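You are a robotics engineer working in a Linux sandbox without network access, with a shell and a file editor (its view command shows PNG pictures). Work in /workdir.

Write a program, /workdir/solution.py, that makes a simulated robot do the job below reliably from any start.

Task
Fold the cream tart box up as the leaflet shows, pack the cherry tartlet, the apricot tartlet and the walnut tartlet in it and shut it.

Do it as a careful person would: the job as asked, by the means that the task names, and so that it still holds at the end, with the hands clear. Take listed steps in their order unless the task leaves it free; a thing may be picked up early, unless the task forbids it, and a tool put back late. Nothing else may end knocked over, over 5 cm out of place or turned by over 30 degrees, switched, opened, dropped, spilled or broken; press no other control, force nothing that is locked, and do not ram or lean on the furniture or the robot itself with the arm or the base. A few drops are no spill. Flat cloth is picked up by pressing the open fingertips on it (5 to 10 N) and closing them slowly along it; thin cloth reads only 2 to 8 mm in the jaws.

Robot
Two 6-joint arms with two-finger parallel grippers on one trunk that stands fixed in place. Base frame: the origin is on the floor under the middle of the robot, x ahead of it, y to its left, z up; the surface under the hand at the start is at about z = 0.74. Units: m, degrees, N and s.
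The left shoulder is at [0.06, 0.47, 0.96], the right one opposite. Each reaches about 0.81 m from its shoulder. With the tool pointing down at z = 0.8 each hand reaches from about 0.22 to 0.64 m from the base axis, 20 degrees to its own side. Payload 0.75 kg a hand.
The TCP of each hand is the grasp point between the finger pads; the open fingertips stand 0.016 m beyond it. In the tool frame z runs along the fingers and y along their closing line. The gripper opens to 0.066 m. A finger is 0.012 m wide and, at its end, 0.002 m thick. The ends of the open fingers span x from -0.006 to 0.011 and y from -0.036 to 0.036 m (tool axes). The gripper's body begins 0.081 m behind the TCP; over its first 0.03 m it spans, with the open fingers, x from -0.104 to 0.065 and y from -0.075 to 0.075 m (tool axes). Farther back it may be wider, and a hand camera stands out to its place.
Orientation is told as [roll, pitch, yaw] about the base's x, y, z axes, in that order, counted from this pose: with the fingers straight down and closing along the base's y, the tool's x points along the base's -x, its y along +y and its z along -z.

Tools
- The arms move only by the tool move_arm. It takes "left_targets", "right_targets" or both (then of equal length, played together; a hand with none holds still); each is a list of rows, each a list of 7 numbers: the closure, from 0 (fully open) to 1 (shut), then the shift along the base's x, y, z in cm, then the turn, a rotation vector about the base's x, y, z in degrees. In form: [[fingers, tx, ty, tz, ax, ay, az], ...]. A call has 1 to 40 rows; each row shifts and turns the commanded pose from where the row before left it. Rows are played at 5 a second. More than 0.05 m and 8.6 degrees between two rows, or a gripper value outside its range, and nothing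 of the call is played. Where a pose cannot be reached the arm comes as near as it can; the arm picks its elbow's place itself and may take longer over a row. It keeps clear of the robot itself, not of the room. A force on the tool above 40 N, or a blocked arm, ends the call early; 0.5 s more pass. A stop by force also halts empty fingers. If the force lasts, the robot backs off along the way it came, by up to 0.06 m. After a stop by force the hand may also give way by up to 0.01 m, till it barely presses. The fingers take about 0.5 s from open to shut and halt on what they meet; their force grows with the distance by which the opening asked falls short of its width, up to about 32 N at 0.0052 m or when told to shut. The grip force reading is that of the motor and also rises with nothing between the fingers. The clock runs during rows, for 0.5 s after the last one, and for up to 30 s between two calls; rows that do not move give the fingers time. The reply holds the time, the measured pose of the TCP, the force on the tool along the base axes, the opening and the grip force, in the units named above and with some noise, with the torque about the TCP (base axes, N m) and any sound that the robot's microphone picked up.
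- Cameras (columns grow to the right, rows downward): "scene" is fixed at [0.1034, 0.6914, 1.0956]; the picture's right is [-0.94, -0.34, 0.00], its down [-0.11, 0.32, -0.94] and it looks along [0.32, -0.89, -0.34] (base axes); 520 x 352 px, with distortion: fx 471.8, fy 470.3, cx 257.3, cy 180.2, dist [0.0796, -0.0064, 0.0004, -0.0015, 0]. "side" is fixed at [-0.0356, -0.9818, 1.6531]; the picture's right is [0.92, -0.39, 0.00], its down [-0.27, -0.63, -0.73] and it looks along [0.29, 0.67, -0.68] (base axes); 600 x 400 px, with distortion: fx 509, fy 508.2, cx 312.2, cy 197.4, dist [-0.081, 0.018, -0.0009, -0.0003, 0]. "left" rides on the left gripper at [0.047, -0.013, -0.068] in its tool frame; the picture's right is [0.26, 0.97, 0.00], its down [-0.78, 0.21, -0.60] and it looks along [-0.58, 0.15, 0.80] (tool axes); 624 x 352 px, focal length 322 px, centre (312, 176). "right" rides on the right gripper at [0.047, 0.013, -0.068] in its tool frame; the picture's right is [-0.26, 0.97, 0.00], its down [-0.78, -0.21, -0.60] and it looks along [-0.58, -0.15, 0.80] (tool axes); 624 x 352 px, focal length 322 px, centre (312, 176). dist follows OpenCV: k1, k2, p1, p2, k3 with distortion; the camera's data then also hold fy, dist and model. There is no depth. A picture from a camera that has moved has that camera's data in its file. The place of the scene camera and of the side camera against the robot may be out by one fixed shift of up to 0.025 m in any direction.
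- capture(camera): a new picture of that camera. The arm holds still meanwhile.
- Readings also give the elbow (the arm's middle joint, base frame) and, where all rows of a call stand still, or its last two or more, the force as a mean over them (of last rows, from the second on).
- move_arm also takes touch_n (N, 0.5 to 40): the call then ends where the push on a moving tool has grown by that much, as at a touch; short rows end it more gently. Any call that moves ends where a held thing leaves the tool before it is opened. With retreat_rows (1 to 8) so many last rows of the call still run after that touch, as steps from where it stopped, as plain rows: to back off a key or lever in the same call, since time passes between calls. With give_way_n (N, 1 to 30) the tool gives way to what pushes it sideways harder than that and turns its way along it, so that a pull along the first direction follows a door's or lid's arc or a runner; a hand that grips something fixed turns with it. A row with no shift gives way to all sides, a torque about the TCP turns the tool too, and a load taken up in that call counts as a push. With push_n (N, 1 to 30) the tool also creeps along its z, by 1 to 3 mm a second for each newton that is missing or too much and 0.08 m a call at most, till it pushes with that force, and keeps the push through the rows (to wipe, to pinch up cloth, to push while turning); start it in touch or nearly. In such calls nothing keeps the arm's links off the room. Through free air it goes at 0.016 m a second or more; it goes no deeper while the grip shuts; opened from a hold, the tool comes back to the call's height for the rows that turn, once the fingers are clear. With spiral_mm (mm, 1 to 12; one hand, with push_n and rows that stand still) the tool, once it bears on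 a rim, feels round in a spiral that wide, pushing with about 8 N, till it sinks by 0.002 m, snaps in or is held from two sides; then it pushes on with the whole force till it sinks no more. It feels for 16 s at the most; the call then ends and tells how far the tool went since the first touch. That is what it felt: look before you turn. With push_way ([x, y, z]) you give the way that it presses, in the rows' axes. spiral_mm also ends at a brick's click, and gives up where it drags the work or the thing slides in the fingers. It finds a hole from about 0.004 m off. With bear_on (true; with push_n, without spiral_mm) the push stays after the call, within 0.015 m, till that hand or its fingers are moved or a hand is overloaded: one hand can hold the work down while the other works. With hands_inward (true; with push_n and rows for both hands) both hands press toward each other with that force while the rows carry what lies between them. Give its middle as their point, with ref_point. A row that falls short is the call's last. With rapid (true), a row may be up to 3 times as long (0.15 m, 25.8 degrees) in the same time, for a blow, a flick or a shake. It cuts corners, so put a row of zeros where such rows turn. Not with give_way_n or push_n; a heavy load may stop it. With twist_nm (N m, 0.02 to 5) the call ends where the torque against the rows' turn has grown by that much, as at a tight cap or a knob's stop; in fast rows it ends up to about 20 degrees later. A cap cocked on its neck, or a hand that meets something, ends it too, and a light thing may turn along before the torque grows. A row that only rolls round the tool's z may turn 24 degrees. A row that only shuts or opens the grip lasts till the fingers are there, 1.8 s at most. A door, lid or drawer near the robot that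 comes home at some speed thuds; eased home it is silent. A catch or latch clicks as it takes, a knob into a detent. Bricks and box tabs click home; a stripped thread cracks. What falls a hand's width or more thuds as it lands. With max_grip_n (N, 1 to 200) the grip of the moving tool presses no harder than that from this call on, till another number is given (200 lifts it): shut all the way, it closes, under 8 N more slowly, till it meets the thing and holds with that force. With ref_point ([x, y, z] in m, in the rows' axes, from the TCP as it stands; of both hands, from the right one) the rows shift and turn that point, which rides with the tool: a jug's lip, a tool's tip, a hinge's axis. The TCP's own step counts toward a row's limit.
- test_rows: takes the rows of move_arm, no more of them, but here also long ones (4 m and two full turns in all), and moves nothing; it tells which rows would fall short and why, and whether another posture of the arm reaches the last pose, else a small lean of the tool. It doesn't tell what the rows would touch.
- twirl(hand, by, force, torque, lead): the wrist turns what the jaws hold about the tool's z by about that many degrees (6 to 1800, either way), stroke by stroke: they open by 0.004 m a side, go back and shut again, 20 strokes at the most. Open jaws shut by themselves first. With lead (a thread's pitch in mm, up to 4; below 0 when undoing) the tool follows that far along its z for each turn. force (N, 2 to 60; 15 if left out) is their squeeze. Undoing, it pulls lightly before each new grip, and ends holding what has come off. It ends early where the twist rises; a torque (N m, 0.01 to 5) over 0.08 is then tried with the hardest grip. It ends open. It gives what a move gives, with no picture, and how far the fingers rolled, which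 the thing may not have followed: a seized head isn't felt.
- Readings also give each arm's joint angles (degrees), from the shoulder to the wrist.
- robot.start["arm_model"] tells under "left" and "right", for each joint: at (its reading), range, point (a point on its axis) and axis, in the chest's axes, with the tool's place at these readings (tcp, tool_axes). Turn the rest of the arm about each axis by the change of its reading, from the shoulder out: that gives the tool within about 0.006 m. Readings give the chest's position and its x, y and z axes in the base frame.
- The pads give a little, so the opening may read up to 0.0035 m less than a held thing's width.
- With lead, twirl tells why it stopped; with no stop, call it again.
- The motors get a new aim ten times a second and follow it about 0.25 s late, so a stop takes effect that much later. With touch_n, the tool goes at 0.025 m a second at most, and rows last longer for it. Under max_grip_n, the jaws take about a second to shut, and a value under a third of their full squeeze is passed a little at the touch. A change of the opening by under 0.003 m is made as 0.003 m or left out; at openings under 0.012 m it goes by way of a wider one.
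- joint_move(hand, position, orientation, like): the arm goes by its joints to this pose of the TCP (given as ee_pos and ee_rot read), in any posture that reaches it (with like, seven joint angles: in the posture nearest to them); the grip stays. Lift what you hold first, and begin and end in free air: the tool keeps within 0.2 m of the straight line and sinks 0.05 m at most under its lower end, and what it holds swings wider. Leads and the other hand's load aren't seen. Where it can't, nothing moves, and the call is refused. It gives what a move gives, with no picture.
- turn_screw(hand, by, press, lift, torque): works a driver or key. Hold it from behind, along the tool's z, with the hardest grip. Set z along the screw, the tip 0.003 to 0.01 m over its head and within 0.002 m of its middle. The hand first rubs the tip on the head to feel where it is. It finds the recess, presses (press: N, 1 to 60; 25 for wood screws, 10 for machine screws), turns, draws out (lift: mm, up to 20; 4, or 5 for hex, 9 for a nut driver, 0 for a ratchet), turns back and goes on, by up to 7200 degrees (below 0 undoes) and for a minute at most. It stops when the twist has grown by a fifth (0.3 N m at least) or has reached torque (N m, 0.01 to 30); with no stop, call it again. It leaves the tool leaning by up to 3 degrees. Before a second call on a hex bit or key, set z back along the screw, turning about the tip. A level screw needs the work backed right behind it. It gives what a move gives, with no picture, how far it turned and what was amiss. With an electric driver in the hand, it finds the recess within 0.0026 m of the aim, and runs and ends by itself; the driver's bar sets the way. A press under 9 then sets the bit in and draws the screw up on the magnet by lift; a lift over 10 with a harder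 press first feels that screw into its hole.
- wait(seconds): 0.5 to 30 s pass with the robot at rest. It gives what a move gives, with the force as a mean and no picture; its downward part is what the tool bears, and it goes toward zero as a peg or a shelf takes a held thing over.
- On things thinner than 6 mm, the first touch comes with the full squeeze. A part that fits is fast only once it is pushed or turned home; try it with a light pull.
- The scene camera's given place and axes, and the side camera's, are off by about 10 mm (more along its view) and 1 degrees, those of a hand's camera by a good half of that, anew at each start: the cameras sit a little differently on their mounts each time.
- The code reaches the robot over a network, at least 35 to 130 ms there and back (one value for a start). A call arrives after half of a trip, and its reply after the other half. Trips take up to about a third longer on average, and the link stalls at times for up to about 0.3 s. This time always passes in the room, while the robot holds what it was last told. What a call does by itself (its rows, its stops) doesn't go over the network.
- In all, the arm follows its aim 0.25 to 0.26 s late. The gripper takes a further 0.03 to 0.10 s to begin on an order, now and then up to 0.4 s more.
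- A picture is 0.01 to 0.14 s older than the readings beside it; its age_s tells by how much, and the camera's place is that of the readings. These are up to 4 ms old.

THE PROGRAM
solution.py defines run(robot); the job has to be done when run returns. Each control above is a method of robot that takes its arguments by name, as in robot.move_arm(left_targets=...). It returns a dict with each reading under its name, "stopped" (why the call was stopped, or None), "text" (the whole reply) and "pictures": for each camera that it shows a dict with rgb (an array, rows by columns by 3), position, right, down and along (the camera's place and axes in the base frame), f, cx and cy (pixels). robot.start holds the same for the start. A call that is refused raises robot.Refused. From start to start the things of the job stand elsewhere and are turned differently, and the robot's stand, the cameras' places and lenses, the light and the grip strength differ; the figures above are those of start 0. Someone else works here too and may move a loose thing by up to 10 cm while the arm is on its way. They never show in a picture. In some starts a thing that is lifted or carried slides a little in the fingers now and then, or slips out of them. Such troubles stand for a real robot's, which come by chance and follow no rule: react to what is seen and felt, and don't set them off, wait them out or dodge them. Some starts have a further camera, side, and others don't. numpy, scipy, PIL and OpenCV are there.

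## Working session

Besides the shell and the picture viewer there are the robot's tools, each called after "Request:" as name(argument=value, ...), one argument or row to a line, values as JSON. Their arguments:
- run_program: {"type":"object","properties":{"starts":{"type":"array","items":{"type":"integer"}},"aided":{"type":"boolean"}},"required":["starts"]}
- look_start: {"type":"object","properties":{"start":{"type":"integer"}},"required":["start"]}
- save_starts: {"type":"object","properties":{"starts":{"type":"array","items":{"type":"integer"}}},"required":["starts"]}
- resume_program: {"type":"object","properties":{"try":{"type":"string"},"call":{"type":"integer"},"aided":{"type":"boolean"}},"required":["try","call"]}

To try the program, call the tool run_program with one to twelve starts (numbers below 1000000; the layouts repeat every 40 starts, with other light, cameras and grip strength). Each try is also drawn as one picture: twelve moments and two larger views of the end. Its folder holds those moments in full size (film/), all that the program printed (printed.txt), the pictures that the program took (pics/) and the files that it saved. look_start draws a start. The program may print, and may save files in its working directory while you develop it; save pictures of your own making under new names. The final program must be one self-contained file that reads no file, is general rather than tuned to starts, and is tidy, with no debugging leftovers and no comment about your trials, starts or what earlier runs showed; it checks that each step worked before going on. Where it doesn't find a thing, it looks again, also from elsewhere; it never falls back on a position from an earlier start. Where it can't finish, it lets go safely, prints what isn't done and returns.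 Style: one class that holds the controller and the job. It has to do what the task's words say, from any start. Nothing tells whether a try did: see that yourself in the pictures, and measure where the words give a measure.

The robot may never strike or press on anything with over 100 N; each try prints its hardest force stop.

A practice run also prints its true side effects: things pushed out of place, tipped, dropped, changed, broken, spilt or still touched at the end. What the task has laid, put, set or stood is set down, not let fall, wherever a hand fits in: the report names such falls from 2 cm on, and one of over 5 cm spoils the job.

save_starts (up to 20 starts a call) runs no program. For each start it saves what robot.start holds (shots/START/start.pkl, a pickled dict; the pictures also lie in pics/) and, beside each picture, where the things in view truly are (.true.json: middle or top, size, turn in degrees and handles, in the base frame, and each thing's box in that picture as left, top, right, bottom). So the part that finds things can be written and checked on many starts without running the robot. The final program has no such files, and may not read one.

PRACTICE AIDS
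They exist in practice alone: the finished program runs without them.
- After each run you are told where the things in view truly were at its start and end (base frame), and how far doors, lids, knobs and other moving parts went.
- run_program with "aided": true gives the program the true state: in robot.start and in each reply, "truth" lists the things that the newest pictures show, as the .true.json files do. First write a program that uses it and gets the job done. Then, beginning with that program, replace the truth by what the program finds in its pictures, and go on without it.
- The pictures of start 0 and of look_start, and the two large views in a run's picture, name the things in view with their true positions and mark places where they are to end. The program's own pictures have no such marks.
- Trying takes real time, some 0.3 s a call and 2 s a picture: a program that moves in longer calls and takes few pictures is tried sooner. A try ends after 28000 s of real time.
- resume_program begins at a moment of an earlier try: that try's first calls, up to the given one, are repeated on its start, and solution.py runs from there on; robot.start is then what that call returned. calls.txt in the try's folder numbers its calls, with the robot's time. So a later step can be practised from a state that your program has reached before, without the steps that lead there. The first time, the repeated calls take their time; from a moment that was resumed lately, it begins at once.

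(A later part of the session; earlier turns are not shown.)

```bash
cd /workdir && cat src/d_box.py src/f_job.py
```

```text
    # ------------------------------------------------------------------ the box's shape

    def frames(self, state=None):
        """For each panel, the rotation and shift that carry it from the flat blank to where it is."""
        state = self.state if state is None else state
        frames = {'base': (from_vector(state[3:6]), state[:3])}
        for name, panel in PANELS.items():
            if panel.parent:
                rotation, shift = frames[panel.parent]
                bend = from_vector(np.cross(panel.out, Z) * state[panel.index])
                frames[name] = rotation @ bend, shift + rotation @ (panel.crease - bend @ panel.crease)
        return frames

    def angle(self, name):
        return np.degrees(self.state[PANELS[name].index])

    def box_axes(self):
        return turn(Z, np.degrees(self.state[5]))

    def box_point(self, u, v, z):
        """A point in mm from the middle of the box's base, with z from the table."""
        return self.state[:3] + self.box_axes() @ np.array([u, v, z]) * MM

    def crease(self, name, along=0.0, bracket=Y):
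        """A panel's crease, at so many mm along it from its point. `bracket` (box axes) tells which way is along."""
        panel = PANELS[name]
        rotation, shift = self.frames()[panel.parent]
        return SimpleNamespace(point=shift + rotation @ (panel.crease + bracket * along * MM),
                               out=rotation @ panel.out, up=rotation[:, 2], along=rotation @ bracket)

    def astride(self, crease, place, lean, width, finger=0, gap=None, force=(0, 0), rows=1):
        """A pose with the jaws across a crease, leaning inward by `lean`.

        `place` (mm outward and up from the crease) is that of the outer (1) or inner (-1) fingertip or of
        the point between them (0) when the jaws stand `width` apart."""
        plane = np.column_stack([crease.out, crease.up])
        middle = np.array(place) - finger * polar(width / 2, lean)
        return self.pose(crease.point + plane @ middle * MM, hand_axes(plane @ polar(1, 90 + lean), crease.along),
                         (width if gap is None else gap) * MM, plane @ force, rows)

    # ------------------------------------------------------------------ moves

    def go(self, hand, *way, **options):
        return self.move({hand: way}, **options)

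    def shifted(self, pose, shift, rows=1, force=(0, 0, 0)):
        return self.pose(pose.tip + shift, pose.axes, pose.gap, force, rows)

    def here(self, hand):
        return self.arms[hand].aim or self.pose(*self.true_pose(hand))

    def travel(self, hand, pose, height=0.12):
        """Go to a pose in free air by way of a safe height."""
        start, level = self.here(hand), TABLE + height
        way = []
        if start.tip[2] < level:
            way.append(self.pose([*start.tip[:2], level], start.axes))
        over = self.pose([*pose.tip[:2], max(level, pose.tip[2])], pose.axes, pose.gap)
        way += self.by_joints(hand, way[-1] if way else start, over)
        self.go(hand, *way, pose, self.shifted(pose, 0, rows=1), free=True)

    def by_joints(self, hand, start, goal):
        """Poses on a straight line that roll the wrist the way round that its range allows."""
        arm = self.arms[hand]
        rolls = []
        for pose in (start, goal):
            heading = np.arctan2(pose.tip[1] - arm.points[0][1], pose.tip[0] - arm.points[0][0])
            tilt = Rotation.align_vectors([pose.axes[:, 2]], [-Z])[0]
            level = tilt.inv().as_matrix() @ pose.axes
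            roll = (np.arctan2(-level[1, 0], -level[0, 0]) - heading + np.pi) % (2 * np.pi) - np.pi
            rolls.append(np.r_[tilt.as_rotvec(), heading + roll])
        way = []
        for share in (0.25, 0.5, 0.75, 1):
            now = rolls[0] + share * (rolls[1] - rolls[0])
            way.append(self.pose(start.tip + share * (goal.tip - start.tip),
                                 from_vector(now[:3]) @ tool_axes([0, 0, np.degrees(now[3])]), goal.gap))
        return way

    def come_down(self, hand, pose, last=0.010, height=0.12):
        """Travel to just above a pose and trim the hand's place there."""
        self.travel(hand, self.shifted(pose, (last + 0.02) * Z), height)
        self.go(hand, self.shifted(pose, last * Z, rows=3), hold=1, free=True)
        self.settle(hand, 0.002)

    def pause(self, seconds):
        self.call('wait', seconds=seconds)

    # ------------------------------------------------------------------ folds

    def pinch_up(self, hand, crease, length, span, tilt=0.0, spare=1.0):
        """Bend a flat panel off the table: one fingertip presses in the crease or slit that lies `span`
        inside its edge, the other squeezes the edge, and the hand rolls over the first."""
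        width = span + spare

        def edge(lean, press, outside, push=0, gap=None, rows=2):
            return self.astride(crease, (length + outside, -0.5), lean + tilt, width, 1, gap, (-push, -press), rows)

        def rolled(lean, press, gap=0, rows=2):
            return self.astride(crease, (length + outside - width, 1.0), lean + tilt, width - 2, -1, gap, (0, -press), rows)

        self.come_down(hand, edge(-6, 0, 8), height=0.04)
        self.go(hand, edge(-6, 2, 8, rows=3))
        for push, press in ((1, 1), (2, 0), (3, -1.5), (4, -3)):
            self.go(hand, edge(-6, press, -6, push, rows=3), hold=1)
            outside = ((self.true_pose(hand)[0] - crease.point) @ crease.out + self.gap(hand) / 2) / MM - length
            if outside < -3:
                break
        self.go(hand, edge(-3, 8, outside, push=1), edge(-2.5, 20, outside), edge(-2.5, 20, outside, gap=0, rows=1),
                edge(-2, 20, outside, gap=0, rows=4), rolled(6, 22), rolled(20, 20), rolled(42, 16, rows=4), max_grip_n=17)
        caught = self.gap(hand) / MM > span - 8
        if caught:
            self.pause(3)
            self.go(hand, rolled(24, 10, rows=4), rolled(24, 0, gap=min(width + 10, 66), rows=3))
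        self.go(hand, self.pose(self.here(hand).tip + 0.022 * Z, self.here(hand).axes, OPEN, rows=2), free=True)
        return caught

    def on_faces(self, crease, edge, slope, lean, depth, gap=0, rows=2):
        """A pose with a panel's edge `depth` up the outer pad and the inner fingertip on the panel's face."""
        skew = np.radians(slope - lean)
        width = max(2.0, depth / np.tan(skew) + 3 / np.sin(skew) - 0.1 * depth)
        tip = edge + polar(1.5, slope - 90) - polar(depth, 90 + lean) - polar(0.1 * depth, lean)
        return self.astride(crease, tip, lean, width, 1, width if gap is None else gap, rows=rows)

    def bend_over(self, hand, crease, edge_at, start, peak):
        """Grip a slightly raised panel by its faces, bend it to `peak` and hold it there till it has set.

        `edge_at` gives the place of the panel's edge for each slope."""
        depth = min(edge_at(start)[1] - 1, 24)
        first = self.on_faces(crease, edge_at(start), start, -8, depth, gap=None, rows=4)
        wide = self.astride(crease, edge_at(start) + (9, -depth - 1), -8, 66, 1, rows=3)
        self.come_down(hand, wide, last=0.012, height=0.04)
        way = [self.on_faces(crease, edge_at(slope), slope, np.interp(slope, [20, 55, 95, 135], [-7, 0, 12, 47]), depth)
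               for slope in np.linspace(start + 7, peak, 8)]
        self.go(hand, wide, first, *way, max_grip_n=25)
        if not 0.0008 < self.gap(hand) < 0.008:
            return False
        self.pause(8)
        self.go(hand, *[self.on_faces(crease, edge_at(slope), slope, slope - 90, depth, rows=3)
                        for slope in (110, SET * peak + 3)])
        return True

    def let_go(self, hand, gap=0.03, rise=0.04):
        here = self.here(hand)
        self.go(hand, self.pose(here.tip, here.axes, gap, rows=2), self.pose(here.tip, here.axes, rows=2),
                self.pose(here.tip - rise * here.axes[:, 2], here.axes, rows=2), free=True)

    def carry_box(self, hand, x, y, yaw):
        """Slide the box, which the hand holds, to a new place."""
        here, swing = self.here(hand), turn(Z, yaw - np.degrees(self.state[5]))
        goal = np.array([x, y, self.state[2]])
        self.go(hand, self.pose(goal + swing @ (here.tip - self.state[:3]), swing @ here.axes, rows=3), step=0.012)
        self.state[:3], self.state[5] = goal, np.radians(yaw)

    def drag(self, hand, x, y, v=-40):
        """Slide the box over the table under the pressing fingertips."""
        pose = self.pose(self.box_point(0, v, 3), self.box_axes() @ tool_axes([0, 0, 90]), 0.04)
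        shift = np.array([x, y, self.state[2]]) - self.state[:3]
        self.come_down(hand, pose)
        self.go(hand, self.shifted(pose, 0, 2, -12 * Z), self.shifted(pose, 0, 1, 3 * unit(shift) - 12 * Z),
                self.shifted(pose, shift, 3, 3 * unit(shift) - 12 * Z), step=0.015)
        self.state[:2] += (self.true_pose(hand)[0] - pose.tip)[:2]
        self.arms[hand].aim.tip[:2] = self.true_pose(hand)[0][:2]
        self.lift_off(hand)

    def hold_down(self, hand, u, v, lean, press=15, height=0.12):
        """Press the shut fingers on the card, leaning toward the hand's own side."""
        axes, side = self.box_axes(), 1 if hand == 'left' else -1
        pose = self.pose(self.box_point(u, v, 3 + 2 * np.sin(np.radians(lean))),
                         hand_axes(axes @ np.r_[0, polar(1, 90 - side * lean)], axes[:, 0]), 0.0)
        self.come_down(hand, pose, height=height)
        self.go(hand, self.shifted(pose, 0, 2), self.shifted(pose, 0, 2, -press * Z))

    def lift_off(self, hand, rise=0.05):
        here = self.here(hand)
        self.go(hand, self.shifted(here, 0, 2), self.shifted(here, 0.008 * Z, 2), self.shifted(here, rise * Z, 2), free=True)

    def roll_in(self, hand, name, along, radius, peak, flip, height=0.12):
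        """Grip an ear or a wing from the end of its crease and fold it in by a roll of the wrist."""
        panel = PANELS[name]
        crease = self.crease(name, along, PANELS[panel.parent].out)
        plane = np.column_stack([crease.out, crease.up])

        def at(angle, gap, rows=1):
            way = plane @ polar(1, angle)
            return self.pose(crease.point + radius * MM * way, hand_axes(crease.along, flip * way), gap, rows=rows)

        start = self.angle(name)
        ready = at(start, 0.034, rows=3)
        self.travel(hand, self.shifted(ready, 0.045 * crease.along), height)
        self.go(hand, ready, hold=1, free=True)
        self.go(hand, at(start, 0.0005, rows=3), hold=2, max_grip_n=20)
        if not 0.0008 < self.gap(hand) < 0.008:
            self.let_go(hand)
            return False
        self.go(hand, *[at(angle, None) for angle in np.arange(start + 6, peak, 6)], at(peak, None))
        self.pause(8)
        self.go(hand, *[at(angle, None) for angle in np.linspace(peak, SET * peak, 11)[1:]])
        self.let_go(hand, 0.02)
        return True

    @staticmethod
    def on_inner_wall(wall, roll, radius):
        """A point on the inner wall in mm from the front crease, with the front wall up by `wall` and the two
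        creases on its top bent by `roll` together."""
        return polar(50, wall) + polar(6.9, wall + roll / 2) + polar(radius, wall + roll)

    def roll_front(self, along=0):
        crease = self.crease('front wall', along, X)

        def pushing(wall, roll, lean, width, force, rows=3, gap=None):
            tip = self.on_inner_wall(wall, roll, 33) + polar(2, wall + roll - 90) + polar(2, lean) * (roll < 100)
            return self.astride(crease, tip, lean, width, -1, gap, polar(force, min(wall + roll + 90, 270)), rows)

        wall, roll = self.angle('front wall'), self.angle('wall top') + self.angle('inner wall')
        first = pushing(wall, roll, -42, 0, 0)
        self.travel('left', self.shifted(first, 0.015 * crease.out + 0.005 * Z), 0.11)
        self.go('left', first, hold=1)
        for values in ((52, 53, -38, 0, 2), (70, 63, -30, 0, 3.5), (86, 75, -18, 66, 4.5), (90, 92, -10, 66, 5),
                       (90, 108, -6, 66, 5), (90, 112, -5, 40, 5), (90, 128, -3, 34, 5), (90, 145, 0, 27, 4),
                       (90, 162, 0, 18, 3)):
            self.go('left', pushing(*values))
        self.go('left', pushing(90, 180, 0, 9, 0, gap=0), hold=4, max_grip_n=200)
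```

```bash
cd /workdir && cat dev/b2.py dev/h.py dev/h2.py dev/o.sh dev/m.py dev/off.py
```

```text
import sys,re,base64,glob
def cut(f,stop="if __name__"):
    s=open('/workdir/dev/'+f).read(); s=s[:s.index(stop)] if stop in s else s
    return '\n'.join(l for l in s.split('\n') if not re.match(r'(from (fing|lib0|geo|flat) |import sys;)',l))+'\n'
s=''.join(open('/workdir/src/'+f).read() for f in('a_head.py','b_class.py','c_arm.py','d_box.py','f_job.py'))
s+='Rot=Rotation\n'+cut('fing.py')+cut('flat.py','def load(')+'def coarse'+open('/workdir/dev/flat.py').read().split('def coarse')[1]+cut('h.py')+cut('h2.py')
st='None'
if len(sys.argv)>2:
    r,n=sys.argv[2].split(':'); st="__import__('base64').b64decode(%r)"%base64.b64encode(open(glob.glob(f'/workdir/runs/{r}*/state{n}.pkl')[0],'rb').read()).decode()
open('/workdir/solution.py','w').write(s+f'STATE={st}\n'+open(sys.argv[1]).read())
import pickle
OUT=open('out.txt','w')
def fmt(x): return '['+' '.join('%g'%(round(v,3)+0) for v in x.ravel())+']' if isinstance(x,np.ndarray) else str(x)
def print(*a): OUT.write(' '.join(fmt(x) for x in a)+'\n'); OUT.flush()
class Dev(Packer):
    def __init__(s,robot,state=None):
        s.log=[]; s.n=0; s.T={}; s.quiet=False
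        if state: s.__dict__.update(pickle.loads(state)); s.robot=robot; s.log=[]
        else:
            Packer.__init__(s,robot); s.mount={}; s.P={h:np.diag(np.array([.015,.008,.008,.05,.035,.04]+[.004]*3+[.001]*3)**2) for h in HANDS}
        s.note(robot.start,'start',{})
        if not state: s.ref=s.frame()
    def note(s,L,name,kw):
        for t in L.get('truth',[]): s.T[t['name'].replace('cream tart box ','')]=t
        s.log.append(dict(n=s.n,name=name,kw=kw,L={k:v for k,v in L.items() if k!='pictures'}))
    def call(s,name,**kw):
        L=Packer.call(s,name,**kw); s.n+=1; s.note(L,name,kw); return L
    def mark(s):
        d={k:v for k,v in s.__dict__.items() if k not in('robot','log')}; d['last']={k:v for k,v in s.last.items() if k not in('pictures','truth')}
        pickle.dump(d,open(f'state{s.n}.pkl','wb')); print('MARK',s.n)
    def save(s): pickle.dump(s.log,open('log.pkl','wb')); s.mark()
    def cap(s,cam): return s.call('capture',camera=cam)['pictures'][cam]
    def ang(s): return {k:t['now'] for k,t in s.T.items() if 'now' in t and abs(t['now'])>0.9}
    def frame(s):
        T=s.T; b=T['cream tart box']; y0=b['yaw']-180; y0=(y0+180)%360-180
        if 'front wall' in T and 'back wall' in T:
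            d=np.array(T['front wall']['pivot'])-T['back wall']['pivot']; y=np.degrees(np.arctan2(-d[0],d[1]))
            if abs(y-y0)<0.8: y0=(y+y0)/2
        return np.array([*b['centre'][:2],0.74]),turn(Z,y0)
    def look(s,h):
        rgb=s.cap(h)['rgb']; o,B=s.frame(); first=h not in s.mount
        if first: s.mount[h]=fit_fingers(rgb,h)[0]
        ct,Rt=fcam(h,s.mount[h]); p,R=s.true_pose(h); p=p-R@TIP; M=fmask(h,s.mount[h],s.gap(h)); P,N,_=outline()
        cc,RR=B.T@(p+R@ct-o),B.T@R@Rt
        if first: cc,RR=coarse(rgb,cc,RR,M,P,N)
        cc,RR,e,ok,Q,H=fit_pose(rgb,cc,RR,M,P,N,(15,10,6,4,2,2))
        Rm=B@RR@Rt.T; pm=o+B@cc-Rm@ct; Bb=np.kron(np.eye(2),B); cov=np.linalg.inv(Bb@H@Bb.T+np.eye(6))+np.diag([0.8e-3]*3+[0.003]*3)**2
        x=s.state[ARM_STATE[h]]
        A=np.c_[s.forward(h,s.joints(h)+x[:6])[2],np.eye(6)[:,:3],np.vstack([R,np.zeros((3,3))])]; r=np.r_[pm-p,to_vector(Rm@R.T)]
        K=s.P[h]@A.T@np.linalg.inv(A@s.P[h]@A.T+cov); x+=K@r; s.P[h]=s.P[h]-K@A@s.P[h]; s.arms[h].aim=None
        print('look',h,round(e,2),ok.sum(),(r*[1e3,1e3,1e3,57,57,57]).round(1))
    def rep(s,h,tag=''):
        L=s.last; b=s.T.get('cream tart box',{}); o,B=s.ref; p,R=s.true_pose(h); w=s.arms[h].aim or s.pose(p,R)
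        snd=L['text'][L['text'].find('sound'):].split('\n')[0] if 'sound' in L['text'] else ''
        print(s.n,tag,h[0],(1000*B.T@(p-o)).round(0),'e',(1000*B.T@(p-w.tip)).round(1),np.degrees(B.T@to_vector(R@w.axes.T)).round(0),'F',(B.T@L[h+'_contact_force']).round(0),'g',round(1000*s.gap(h),1),L[h+'_grasp_force'],L['stopped'] or ('REACH' if 'out of reach' in L['text'] else ''),snd,'|',(1e3*B.T@(np.array(b['centre'])-o)).round(0),b.get('yaw'),b.get('tilt') or '',' '.join(''.join(w[0] for w in k.split())+'=%.0f'%v for k,v in s.ang().items()))
    def go(s,h,*way,tag='',**kw):
        r=s.move({h:list(way)},**kw)
        if not s.quiet: s.rep(h,tag)
        return r
    def bp(s,u,v,z): o,B=s.ref; return o+B@np.array([u,v,z])/1e3
    def bR(s,yaw,ru=0,rv=0): B=s.ref[1]; return B@turn(X,ru)@turn(Y,rv)@tool_axes([0,0,yaw])
    def P_(s,u,v,z,yaw=0,ru=0,rv=0,gap=None,f=(0,0,0),n=1,side=0,w=None):
        R=s.bR(yaw,ru,rv); w=gap if w is None else w
        return s.pose(s.bp(u,v,z)-(side*w/2e3*R[:,1] if side else 0),R,None if gap is None else gap/1e3,s.ref[1]@np.array(f,float),n)
    def adopt(s,n):
        s.last=s.robot.start; s.n=n; s.ref=s.frame()
        for h in HANDS: s.anchor(h,np.zeros(6)); s.arms[h].closure=float(np.clip(1-s.gap(h)/OPEN,0,1)); s.arms[h].doubt*=4
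    def th(s,name): return s.T[name]['now']
class Hinge:
    """r outward, z up (mm from the hinge at table level), lean>0 inward"""
    def __init__(s,c,h,at,out,yaw):
        s.c=c; s.h=h; s.at=np.array(at,float); s.out=np.array([*out,0.]); s.yaw=yaw
    def pose(s,r,z,lean,w,gap='w',f=(0,0),n=1,ref=1,along=0):
        # (r,z): tip of the outer (ref=1) or inner (ref=-1) finger at opening w
        c=s.c; B=c.ref[1]; ax=np.cross(s.out,Z); R=B@turn(ax,lean)@tool_axes([0,0,s.yaw]); t=np.radians(lean)
        r,z=r-ref*w/2*np.cos(t),z-ref*w/2*np.sin(t); g=w if gap=='w' else gap
        return c.pose(c.bp(*(np.r_[s.at,0]+r*s.out+z*Z+along*ax)),R,None if g is None else g/1e3,B@(f[0]*s.out+f[1]*Z),n)
    def jack(s,th,lean,L,d,gap=0,f=(0,0),n=1):
        t,p=np.radians([th,lean]); E=np.array([L*np.cos(t)+1.5*np.sin(t),1.5+L*np.sin(t)-1.5*np.cos(t)])
        tip=E-d*np.array([-np.sin(p),np.cos(p)])-0.1*d*np.array([np.cos(p),np.sin(p)]); a=t-p
        w=max(2,d/np.tan(a)+3/np.sin(a)-0.1*d); return s.pose(*tip,lean,w,gap=w if gap=='w' else gap,f=f,n=n)
NAMES={n:n.replace('far','left').replace('near','right').replace('wing','lid wing').replace('flap','lid flap') for n in PANELS if n!='base'}
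SHORT={n:''.join(w[0] for w in n.split()) for n in NAMES}; SHORT.update({'front wall':'FW','wall top':'WT','inner wall':'IW','back wall':'BW','lid':'LID','flap':'FL'})
class Dev2(Dev):
    def go(s,h,*way,tag='',**kw):
        n=len(s.log); r=s.move({h:list(way)},**kw)
        for e in s.log[n:-1]:
            if e['L'].get('stopped') or 'sound' in e['L']['text']: print('  (',e['n'],(e['L']['stopped'] or '')[:60],[l for l in e['L']['text'].split('\n') if 'sound' in l],')')
        if not s.quiet and (not kw.get('free') or not r): s.rep(h,tag)
        return r
    def rep(s,h,tag=''):
        L=s.last; b=s.T.get('cream tart box',{}); o,B=s.state[:3],s.box_axes(); p,R=s.true_pose(h); w=s.arms[h].aim or s.pose(p,R)
        snd=' '.join(l for l in L['text'].split('\n') if 'sound' in l or 'heard' in l)
        o2,B2=s.frame(); A={SHORT[n]:s.T[t]['now'] for n,t in NAMES.items() if t in s.T}; old=getattr(s,'shown',{}); ch={k:v for k,v in A.items() if abs(v-old.get(k,0))>1.5}; s.shown={**old,**ch}
        print(s.n,tag,h[0],(1000*B.T@(p-o)).round(0),'e',(1000*B.T@(p-w.tip)).round(0),'F',(B.T@L[h+'_contact_force']).round(0),'g',round(1000*s.gap(h),1),round(L[h+'_grasp_force']),L['stopped'] or ('REACH' if 'out of reach' in L['text'] else ''),snd,'|',np.r_[1e3*(B.T@(o2-o))[:2],np.degrees(to_vector(B2@B.T)[2])].round(0),b.get('tilt') or '',' '.join('%s=%.0f'%kv for kv in ch.items()))
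    def peek(s,*cams):
        for cam in cams: s.cap(cam)
        o,B=s.frame(); s.state[:3]=o; s.state[3:6]=to_vector(B)
        for n,t in NAMES.items():
            if t in s.T: s.state[PANELS[n].index]=np.radians(s.T[t]['now'])
        if cams: print('PEEK',s.n,o[:2],round(np.degrees(s.state[5]),1),' '.join('%s=%.0f'%(SHORT[n],s.angle(n)) for n in NAMES if abs(s.angle(n))>1.5))
    def pause(s,t): Packer.pause(s,t)
def guard(f):
    def run(robot):
        c=Dev2(robot,STATE)
        try: f(c)
        except Exception:
            import traceback; print(traceback.format_exc()[-900:])
        c.save()
    return run
cat $(ls -d /workdir/runs/* | tail -1)/out.txt
import sys,glob,cv2,numpy as np
from mont import mont
run=sorted(glob.glob('/workdir/runs/*'))[-1] if len(sys.argv)<2 or sys.argv[1]=='-' else glob.glob('/workdir/runs/'+sys.argv[1]+'*')[0]
pat=sys.argv[2] if len(sys.argv)>2 else '*'
fs=[f for p in pat.split(',') for f in sorted(glob.glob(run+'/pics/'+p+'.png')) if '/000_' not in f]
sl=sys.argv[3] if len(sys.argv)>3 else ':'
fs=eval('fs['+sl+']'); cols=int(sys.argv[4]) if len(sys.argv)>4 else 3; w=int(sys.argv[5]) if len(sys.argv)>5 else 520
mont([(255*(cv2.imread(f)/255.)**0.75).astype(np.uint8) for f in fs],'/workdir/v/a.png',cols,w,[f.split('/')[-1][:-4] for f in fs])
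import pickle,types,numpy as np,glob
src=''.join(open(f).read() for f in sorted(glob.glob('/workdir/src/*.py')))
exec(src)
np.set_printoptions(suppress=True,linewidth=200,precision=3)
def packer(n=8):
    return Packer(types.SimpleNamespace(start=pickle.load(open(f'/workdir/shots/{n}/start.pkl','rb'))))
def seed(c,h,p):
    a=c.arms[h]; d=p.tip-a.points[0]; hd=np.arctan2(d[1],d[0]); R=p.axes
    tilt=Rotation.align_vectors([R[:,2]],[-Z])[0]; lv=tilt.inv().as_matrix()@R
    return hd,(np.arctan2(-lv[1,0],-lv[0,0])-hd+np.pi)%(2*np.pi)-np.pi
def margin(c,h,poses):
    m=99; q=None; lim=c.arms[h].limits
    for p in poses:
        if q is None:
            hd,roll=seed(c,h,p); q=np.array([hd*(1 if h=='right' else -1),0.7,1.5,0,0.8,-roll*(1 if h=='right' else -1)])
        q=c.joints_for(h,p.tip,p.axes,q)
        if q is None: return -1
        m=min(m,np.degrees(np.minimum(q-lim[:,0],lim[:,1]-q)).min(),np.degrees(q[2])-20)
    return m
```

```bash
cd /workdir && for f in e8 e19 e20 e30 e32 e35 e36 e37 e38 e39 e40 e43 e44 e45 e46; do echo "##### $f"; cat dev/$f.py; done
```

```text
##### e8
def run(robot):
    c=Dev(robot); P=c.P_; k=dict(hold=1,free=True)
    h='right'; c.go('left',c.pose([0.3,0.38,1.0],tool_axes([0,0,0])),**k)
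    c.go(h,P(-30,-100,220,0,0,25),**k); c.look(h)
    c.go(h,P(0,-60,170,90,-15),**k); c.look(h)
    c.go(h,P(-80,0,90,90),**k); c.look(h)
    for p in((-80,0,60),(-80,0,70),(-70,0,70),(-70,-10,65),(-75,-10,65),(-75,-10,62),(-60,-250,200)): c.go(h,P(*p,90),**k)
    h='left'
    c.go(h,P(0,130,220,-90,-10),**k); c.look(h)
    c.go(h,P(-60,100,170,0,-25),**k); c.look(h)
    c.go(h,P(0,120,90,-90,-30),**k); c.look(h); c.mark()
    c.go(h,P(30,60,40,0,-35,gap=0),P(30,60,12,0,-35,n=3),**k); c.settle(h); c.rep(h)
    c.go(h,P(30,60,3,0,-35,n=2),P(30,60,3,0,-35,f=(0,0,-12),n=2),hold=1); c.cap('side'); c.mark()
    h='right'; c.ref=c.frame()
    def Q(u,z,lean=-5,v=-30,**k): return P(u,v,z,90,0,lean,gap=66,side=1,**k)
    c.go(h,Q(-156,80,v=-100),Q(-156,35),Q(-156,8,n=3),**k); c.mark()
    c.go(h,Q(-156,0,f=(0,0,-2),n=3),hold=1)
    c.go(h,Q(-148,0,f=(1,0,-2),n=2),Q(-148,0,f=(6,0,-1),n=3),hold=1); c.mark()
    for th in(5,10,20,30,40):
        t=np.radians(th); c.go(h,Q(-97.5-50.4*np.cos(t)-1.5*np.sin(t),1.5+50.4*np.sin(t)-1.5*np.cos(t),f=(6*np.cos(t)-2*np.sin(t),0,-6*np.sin(t)*0+1),n=2))
    for u in(-125,-115,-105,-98): c.go(h,Q(u,32,n=2),hold=1)
    c.cap(h);c.cap('side')
    c.go(h,Q(-150,32,n=4),hold=2)
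    for u in(-85,-75,-65,-55):
        c.go(h,Q(u,30,n=4),hold=2); c.go(h,Q(-135,30,n=3),hold=2)
    c.call('wait',seconds=20); c.rep(h); c.cap('side')
    c.save()
##### e19
@guard
def run(c):
    h='right'; c.move({'left':[c.pose([0.3,0.3,1.0],tool_axes([0,0,0]))]},free=True); c.peek('side')
    c.drag(h,0.37,-0.2); c.peek('side')
    for side,a1,a2,goal in(('far',-117,-50,(0.405,-0.23,-10)),('near',112,20,(0.36,-0.23,0))):
        if not c.pinch_up(h,c.crease(side+' side',a1),48.5,46): return
        c.peek()
        if not c.bend_over(h,c.crease(side+' side',a2),lambda a:polar(50.4,a),20,135): return
        c.carry_box(h,*goal); c.let_go(h); c.peek('side'); c.mark()
##### e20
@guard
def run(c):
    h='right'
    for side,u,flips in(('far',-55,(-1,-1)),('near',55,(1,1))):
        c.peek(); c.hold_down('left',u,175,45,height=0.06)
        for end,flip in zip(('front','back'),flips):
            c.peek(); c.state[PANELS[side+' side'].index]=np.pi/2
            if not c.roll_in(h,f'{side} {end} ear',27,36,147,flip): return
            c.peek('side'); c.mark()
        c.lift_off('left')
    c.peek('side','scene')
##### e30
@guard
def run(c):
    h='right'; c.travel('left',c.pose([0.3,0.2,0.95],tool_axes([0,0,0]))); c.peek()
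    def S(lean,gap,f=0,rows=3): return c.astride(c.crease('far side',30),polar(24,90+lean),lean,0,0,gap,(0,-f),rows)
    c.travel(h,c.shifted(S(-10,34),0.045*Z),0.1); c.go(h,S(-10,34),hold=1,free=True); c.go(h,S(-10,0.5),hold=2,max_grip_n=25)
    c.carry_box(h,0.32,-0.125,0); c.rep(h); c.peek(); c.mark()
    p=S(-18,None); B=c.box_axes(); c.go(h,c.pose(p.tip+0.045*Z,turn(B[:,0],6.5)@p.axes,rows=6),hold=2); c.cap('side')
    print([(k,t['centre']) for k,t in c.T.items() if k in('inner wall','lid','right side')])
    cr=c.crease('front wall',20,X)
    def L(v,z,lean=-50,f=(0,0),rows=3): return c.astride(cr,(v,z),lean,50,1,None,f,rows)
    c.travel('left',L(125,25),0.1); c.go('left',L(78,22),hold=1); c.cap('left'); c.mark()
    c.go(h,S(-10,None,0,6),S(-10,None,10)); c.cap('left')
    for b in(25,40,55,70): c.go('left',L(*(polar(82,b)+polar(2,b-90)),f=polar(2,b+100)))
    c.pause(4); c.go('left',L(*polar(84,35),rows=5),L(125,35)); c.let_go(h); c.peek('side'); c.mark()
##### e32
@guard
def run(c):
    h='left'; cr=c.crease('front wall',45,X); b=c.angle('front wall'); cr2=c.crease('front wall',-5,X)
    def L(b,s,r=31,lean=-45,f=0,rows=3,off=(0,0)): return c.astride(cr,polar(50,b)+polar(r,s)+polar(2,s-90)+off,lean,44,1,None,polar(f,s+90),rows)
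    def R(b,f=0,up=0,rows=3): return c.astride(cr2,polar(34,b)+(0,2.5+up),36,0,0,0,(0,-f),rows)
    c.go(h,L(b,b,70,off=(3,-5)),L(b,b,off=(3,-5)),hold=1,free=True); c.rep(h)
    c.travel('right',R(b,up=40),0.1); c.go('right',R(b,up=6),hold=1,free=True); c.rep('right')
    c.move({'right':[R(b/2,3),R(0,10),R(0,22)],h:[L(b/2,30),L(0,32,f=2),L(0,34,f=3)]}); c.rep('right'); c.rep(h); c.cap(h)
    for s,f in((45,4),(65,4),(88,4),(108,4)): c.go(h,L(0,s,f=f))
    c.pause(8); c.rep(h); c.go(h,L(0,62,rows=5),L(0,62,off=(25,25))); c.lift_off('right',0.07); c.peek('side'); c.mark()
    c.hold_down('right',0,-45,30,18,height=0.07); c.peek(); c.mark()
##### e35
@guard
def run(c):
    cr=c.crease('front wall',0,X); h='left'
    def O(p,lean,w=66,f=(0,0),rows=3): return c.astride(cr,p,lean,w,1,None,f,rows)
    def P(b,roll,r,lean,w=None,f=0,rows=3,gap=None):
        wt=min(roll-5,88); tip=polar(50,b)+polar(6.9,b+wt)+polar(r,b+roll)+polar(2.2,b+roll-90); n=polar(1,b-90)
        if w is None: w=(1.5-tip@n)/(polar(1,lean)@n)
        return c.astride(cr,tip,lean,w,-1,gap,f if np.ndim(f) else polar(f,b+roll+90),rows)
    c.travel(h,O((72,16),-45),0.12); c.go(h,O((62,-1),-45,f=(0,-2))); c.go(h,O((41,-1),-45,f=(-1,-1)))
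    for g,lean in((15,-45),(35,-47),(55,-50),(72,-54),(86,-56)): c.go(h,O(polar(41,g)+polar(1.5,g-90),lean,f=polar(3,g+95)))
    c.cap(h); c.mark()
    for a in((87,58,35,-55,None,(-3,0)),(87,75,35,-50,None,(-2,-1)),(88,95,35,-45,None,(-1,-4)),(88,110,35,-43,None,(-1,-6)),(88,125,35,-38,None,(-1,-5))): c.go(h,P(*a),max_grip_n=200)
    c.cap(h); c.mark()
    for a in((88,142,35,-28,None,(-1,-2)),(88,160,35,-15,None,(-1,-2))): c.go(h,P(*a))
    c.go(h,P(89,178,35,-3,10,(0,-2),gap=0),hold=4); print(c.last['text'][-300:]); c.cap(h); c.mark()
##### e36
@guard
def run(c):
    c.peek(); cr=c.crease('front wall',0,X); h='left'
    c.anchor('right',np.zeros(6)); p=c.here('right'); c.go('right',c.pose([*p.tip[:2],0.744],p.axes,0,-18*Z,3))
    def O(z,lean,w,f=(0,0),gap=None,rows=3): return c.astride(cr,(1.5,z),lean,w,1,gap,f,rows)
    c.go(h,O(26,-3,24),hold=1); c.go(h,O(11,-3,27,(0,-3)),hold=1); c.go(h,O(10,-2,10,(0,-1),0),hold=6,max_grip_n=200); c.cap(h)
    print([l for l in c.log[-2]['L']['text'].split('\n') if 'joint' not in l and 'chest' not in l and '_' not in l]); c.mark()
##### e37
@guard
def run(c):
    c.peek(); cr=c.crease('front wall',0,X); h='left'
    def O(z,lean,w,f=(0,0),gap=None,rows=3): return c.astride(cr,(1.5,z),lean,w,1,gap,f,rows)
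    def A(): print('   ',[c.T[k]['now'] for k in('front wall','wall top','inner wall')],c.T['inner wall']['pivot'])
    for z in(16,20,24,28,32,36): c.go(h,O(z,-2,16,(0,2),0),hold=2); A()
    c.cap(h); c.mark()
##### e38
@guard
def run(c):
    cr=c.crease('front wall',0,X); h='left'
    def O(z,lean,w,f=(0,0),gap=None,rows=3): return c.astride(cr,(1.5,z),lean,w,1,gap,f,rows)
    def A(): print('   ',[c.T[k]['now'] for k in('front wall','wall top','inner wall')],c.T['inner wall']['pivot'])
    for f in(0,8,16,24,30): c.go(h,O(18,0,9,(0,-f),0),hold=2); A()
    c.mark(); c.go(h,O(18,0,30),hold=3); A(); c.cap(h); c.mark()
##### e39
@guard
def run(c):
    c.peek(); cr=c.crease('front wall',0,X); h='left'
    def O(v,z,lean,w,f=(0,0),gap=None,rows=3): return c.astride(cr,(v,z),lean,w,0,gap,f,rows)
    def A(): print('   ',[c.T[k]['now'] for k in('front wall','wall top','inner wall')],c.T['inner wall']['pivot'],[(k,v) for k,v in c.last.items() if not k.startswith(('left','right','chest','truth','text','pict'))])
    c.go(h,O(-4,70,0,30),O(-4,62,-10,0),hold=1,free=True); c.go(h,O(-5,57,-10,0),hold=1,free=True); c.settle(h); c.rep(h)
    for f in(3,12,22,32): c.go(h,O(-5,52,-10,0,(0,-f)),hold=2); A()
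    c.mark(); c.go(h,O(-5,60,-10,0),hold=3); A(); c.cap(h); c.mark()
##### e40
@guard
def run(c):
    c.peek(); h='left'
    def S(lean,gap,up=0,f=0,rows=3): return c.astride(c.crease('front wall',0,X),polar(26,90+lean)+(-3,up),lean,0,0,gap,(0,-f),rows)
    c.go(h,S(0,40,40),S(0,40),hold=1,free=True); c.go(h,S(0,0),hold=2,max_grip_n=200)
    c.lift_off('right',0.1)
    c.carry_box(h,0.33,-0.1,0); c.peek()
    cr=c.crease('back wall',0,X)
    def R(p,lean=-45,f=(0,0),rows=3): return c.astride(cr,p,lean,66,1,None,f,rows)
    c.travel('right',R((285,20)),0.12); c.mark()
    c.go(h,S(-20,None,2,0,5),hold=2); c.cap('side'); c.rep(h); print(c.T['lid flap']['centre'])
    c.go('right',R((238,18)),hold=1)
    c.move({h:[S(0,None,0,5,8)],'right':[R(polar(240,12),rows=8)]}); c.rep('right')
    for a in(30,50,70,80,90): c.go('right',R(polar(240,a)+polar(2,a-90),np.interp(a,[30,90],[-45,-25]),polar(1,a+90),4))
    c.pause(8); c.cap('side'); c.go('right',R(polar(240,70),-35),R(polar(240,50),-40),R(polar(240,45),-45),R(polar(290,45),-45)); c.peek('side'); c.mark()
    for name,flip in(('far wing',1),('near wing',-1)):
        if not c.roll_in('right',name,130,30,138,flip,0.25): return
        c.peek('side'); c.mark()
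##### e43
BW=PANELS['back wall'].index
def fold(c,hand,name,at,peak,bw,height):
    b0=c.angle('back wall'); start=c.angle(name); bw=b0 if bw is None else bw
    def pose(a,gap,b,rows=1):
        c.state[BW]=np.radians(b); p=at(a); p.gap=gap; p.rows=rows; return p
    ready=pose(start,0.045,b0,3)
    c.travel(hand,c.shifted(ready,-0.045*ready.axes[:,2]),height); c.go(hand,ready,hold=1,free=True)
    c.go(hand,pose(start,0.0005,b0,3),hold=2,max_grip_n=25)
    A=np.linspace(start,peak,22)[1:]
    for part in(A[:18],A[18:]): c.go(hand,*[pose(a,None,np.interp(a,[0,70],[b0,bw])) for a in part])
    c.pause(8); c.cap('side'); c.rep(hand)
    c.go(hand,*[pose(a,None,b) for a,b in zip(np.linspace(peak,SET*peak,11)[1:],np.linspace(bw,b0,10))])
    c.let_go(hand,0.02); c.peek('side',hand); c.mark()
@guard
def run(c):
    c.peek(); h='left'
    def S(lean,gap,up=0,f=0,rows=3): return c.astride(c.crease('front wall',0,X),polar(26,90+lean)+(-3,up),lean,0,0,gap,(0,-f),rows)
    c.carry_box(h,0.32,-0.05,0); c.peek()
    cr=c.crease('back wall',0,X)
    def R(p,lean=-45,f=(0,0),rows=3,w=66): return c.astride(cr,p,lean,w,1,None,f,rows)
    c.go('right',R((285,20)),free=True)
    c.go(h,S(-17,None,2,0,5),hold=2)
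    c.go('right',R((238,16)),hold=1)
    c.move({h:[S(0,None,0,3,8)],'right':[R((238,20),rows=8)]}); c.rep(h)
    c.let_go(h,0.03,0.04); c.peek(); c.hold_down(h,0,45,28,15,0.07); c.mark()
    for part in((15,30,50,70,85),(100,),(108,),(116,)): c.go('right',*[R(polar(236,a)+polar(2,a-90),np.interp(a,[30,90],[-45,-25]),polar(1,a+90),3,np.interp(a,[30,70],[66,30])) for a in part])
    c.pause(8); c.cap('side'); c.go('right',R(polar(240,70),-35,w=30),R(polar(240,50),-40),R(polar(240,40),-45),R(polar(290,40),-45)); c.peek('side'); c.mark()
    for name,flip in(('far wing',1),('near wing',-1)):
        def at(a):
            k=c.crease(name,135,-Y); w=np.column_stack([k.out,k.up])@polar(1,a); return c.pose(k.point+0.027*w,hand_axes(k.along+0.4*w,flip*w))
        fold(c,'right',name,at,149,None,0.25)
    def at(a): return c.astride(c.crease('flap',0,X),polar(20,a),a-90,0)
    fold(c,'right','flap',at,108,34-c.angle('lid'),0.25)
##### e44
@guard
def run(c):
    h='left'; c.lift_off(h,0.09); c.peek('side'); B=c.box_axes()
    for name,(u,v) in zip(('cherry','apricot','walnut'),((38,-35),(-38,-35),(0,26))):
        t=np.array(c.T[name+' tartlet']['centre']); t[2]=0.745+0.005
        back=unit((c.arms[h].points[0]-t)*[1,1,0]); lean=np.radians(18)
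        A=hand_axes(back*np.sin(lean)+Z*np.cos(lean),-back); p=c.pose(t,A,0.066)
        c.come_down(h,p,0.03,0.1); c.cap(h); c.go(h,c.shifted(p,0,3),hold=1); c.go(h,c.pose(t,A,0.0),hold=7,max_grip_n=5)
        q=c.pose(c.box_point(u,v,3+5),hand_axes(B[:,1]*np.sin(lean)+Z*np.cos(lean),-B[:,1]))
        c.come_down(h,q,0.01,0.085); c.go(h,c.shifted(q,0,3),hold=1); c.go(h,c.pose(q.tip,q.axes,0.062),hold=2); c.go(h,c.shifted(q,0.08*Z,3),free=True); c.cap(h)
        print(c.T[name+' tartlet']); c.peek()
    c.mark()
    fr=c.crease('front wall',0,X); bk=c.crease('back wall',0,X)
    def L(p,lean=-45,f=(0,0),rows=3): return c.astride(fr,p,lean,0,0,0,f,rows)
    c.travel(h,L((25,60)),0.1); c.go(h,L((12,42)),hold=1,free=True,max_grip_n=200); c.go(h,L((3.5,42)),hold=1); c.mark()
    pl=np.column_stack([bk.out,bk.up])
    def R(b,l,off=0,lean=-50,f=0,rows=3,s=135):
        n=polar(1,b+l-90); return c.pose(bk.point+pl@(polar(50,b)+polar(s,b+l)+(4+off)*n)*MM,hand_axes(pl@polar(1,90+lean),bk.out),0.05,pl@(-f*n),rows)
    b,l=c.angle('back wall'),c.angle('lid'); h='right'
    c.travel(h,R(b,l,25,-50,s=215),0.25); c.go(h,R(b,l,25,-50,s=140),hold=1)
    for a in((55,15),(72,20),(88,27),(90,38),(90,48),(90,58),(90,66)):
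        if not c.go(h,R(*a,f=1.5)): break
    c.cap('side'); c.cap('left'); c.mark()
##### e45
@guard
def run(c):
    h='left'; c.peek(); fr=c.crease('front wall',0,X); bk=c.crease('back wall',0,X)
    def T(e,phi,r,f=0,up=0,w=42,rows=4):
        K=np.array([-183.2,50])+polar(172.4,e); lo=K+polar(r,e-phi)+polar(2,e-phi+90); top=K+polar(2.5,e+90); d=polar(1,e+180)
        t=(lo-top)@d; hi=top+d*(t+np.sqrt(w*w-((lo-top)@(lo-top)-t*t))); v=lo-hi
        return c.astride(fr,lo+(0.3*up,up),np.degrees(np.arctan2(v[1],v[0])),w,1,None,polar(f,e-phi-90),rows)
    c.go(h,c.astride(fr,(50,70),-45,0),c.astride(fr,(45,130),-35,42),T(24,62,32,up=12),hold=1,free=True); c.go(h,T(23,62,32),hold=1); c.cap(h)
    pl=np.column_stack([bk.out,bk.up])
    def R(p,lean,f=0,rows=3): return c.pose(bk.point+pl@np.array(p)*MM,hand_axes(pl@polar(1,90+lean),bk.out),0.066,-f*bk.out,rows)
    c.go('right',R((-90,125),-50),R((25,80),-35),R((12,28),-35),hold=1,free=True); c.go('right',R((4,28),-35),hold=1); c.mark()
    for a in((20,80,32,2),(18,95,32,4),(17,103,30,5)):
        c.move({h:[T(*a)],'right':[R((4,28),-35,a[3]/2)]}); c.rep(h)
    c.cap(h); c.mark()
    for a in((13,101,26,5),(10.5,98,23,5)): c.go(h,T(*a))
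    c.cap(h); c.mark()
    def P(e,lean,w,f=0): return c.astride(fr,np.array([-183.2,50])+polar(148,e)+polar(2.5,e+90),lean,w,-1,None,(0,-f),4)
    for a in((10,-15,42),(9,-12,66),(4,-12,66,3),(0,-12,66,5),(-2,-12,66,8)): c.go(h,P(*a))
    c.pause(8); c.mark(); c.lift_off(h,0.08); c.go('right',R((40,60),-35),free=True); c.peek('side'); c.pause(30); c.peek('side',h); c.mark()
##### e46
@guard
def run(c):
    h='left'; c.peek(); fr=c.crease('front wall',0,X); bk=c.crease('back wall',0,X)
    def T(e,phi,r,f=0,up=0,w=42,rows=4):
        K=np.array([-183.2,50])+polar(172.4,e); lo=K+polar(r,e-phi)+polar(2,e-phi+90); top=K+polar(2.5,e+90); d=polar(1,e+180)
        t=(lo-top)@d; hi=top+d*(t+np.sqrt(w*w-((lo-top)@(lo-top)-t*t))); v=lo-hi
        return c.astride(fr,lo+(0.3*up,up),np.degrees(np.arctan2(v[1],v[0])),w,1,None,polar(f,e-phi-90)+(0,-2),rows)
    pl=np.column_stack([bk.out,bk.up])
    def R(p,lean,f=0,rows=3): return c.pose(bk.point+pl@np.array(p)*MM,hand_axes(pl@polar(1,90+lean),bk.out),0.066,-f*bk.out,rows)
    for a in((20,80,30,1),(18,95,28,2),(16,103,27,2.5),(12,101,23,2.5),(8,97,17,3)): c.go(h,T(*a))
    c.cap(h); c.mark()
    def P(e,lean,w,f=0): return c.astride(fr,np.array([-183.2,50])+polar(138,e)+polar(2.5,e+90),lean,w,-1,None,(0,-f),4)
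    for a in((7,-8,42,3),(5,-8,66,4),(2,-8,66,6),(0,-8,66,8),(-2,-8,66,10)): c.go(h,P(*a))
    c.pause(8); c.mark(); c.lift_off(h,0.1); c.go('right',R((40,60),-35),free=True); c.peek('side'); c.pause(30); c.peek('side',h); c.mark()
```

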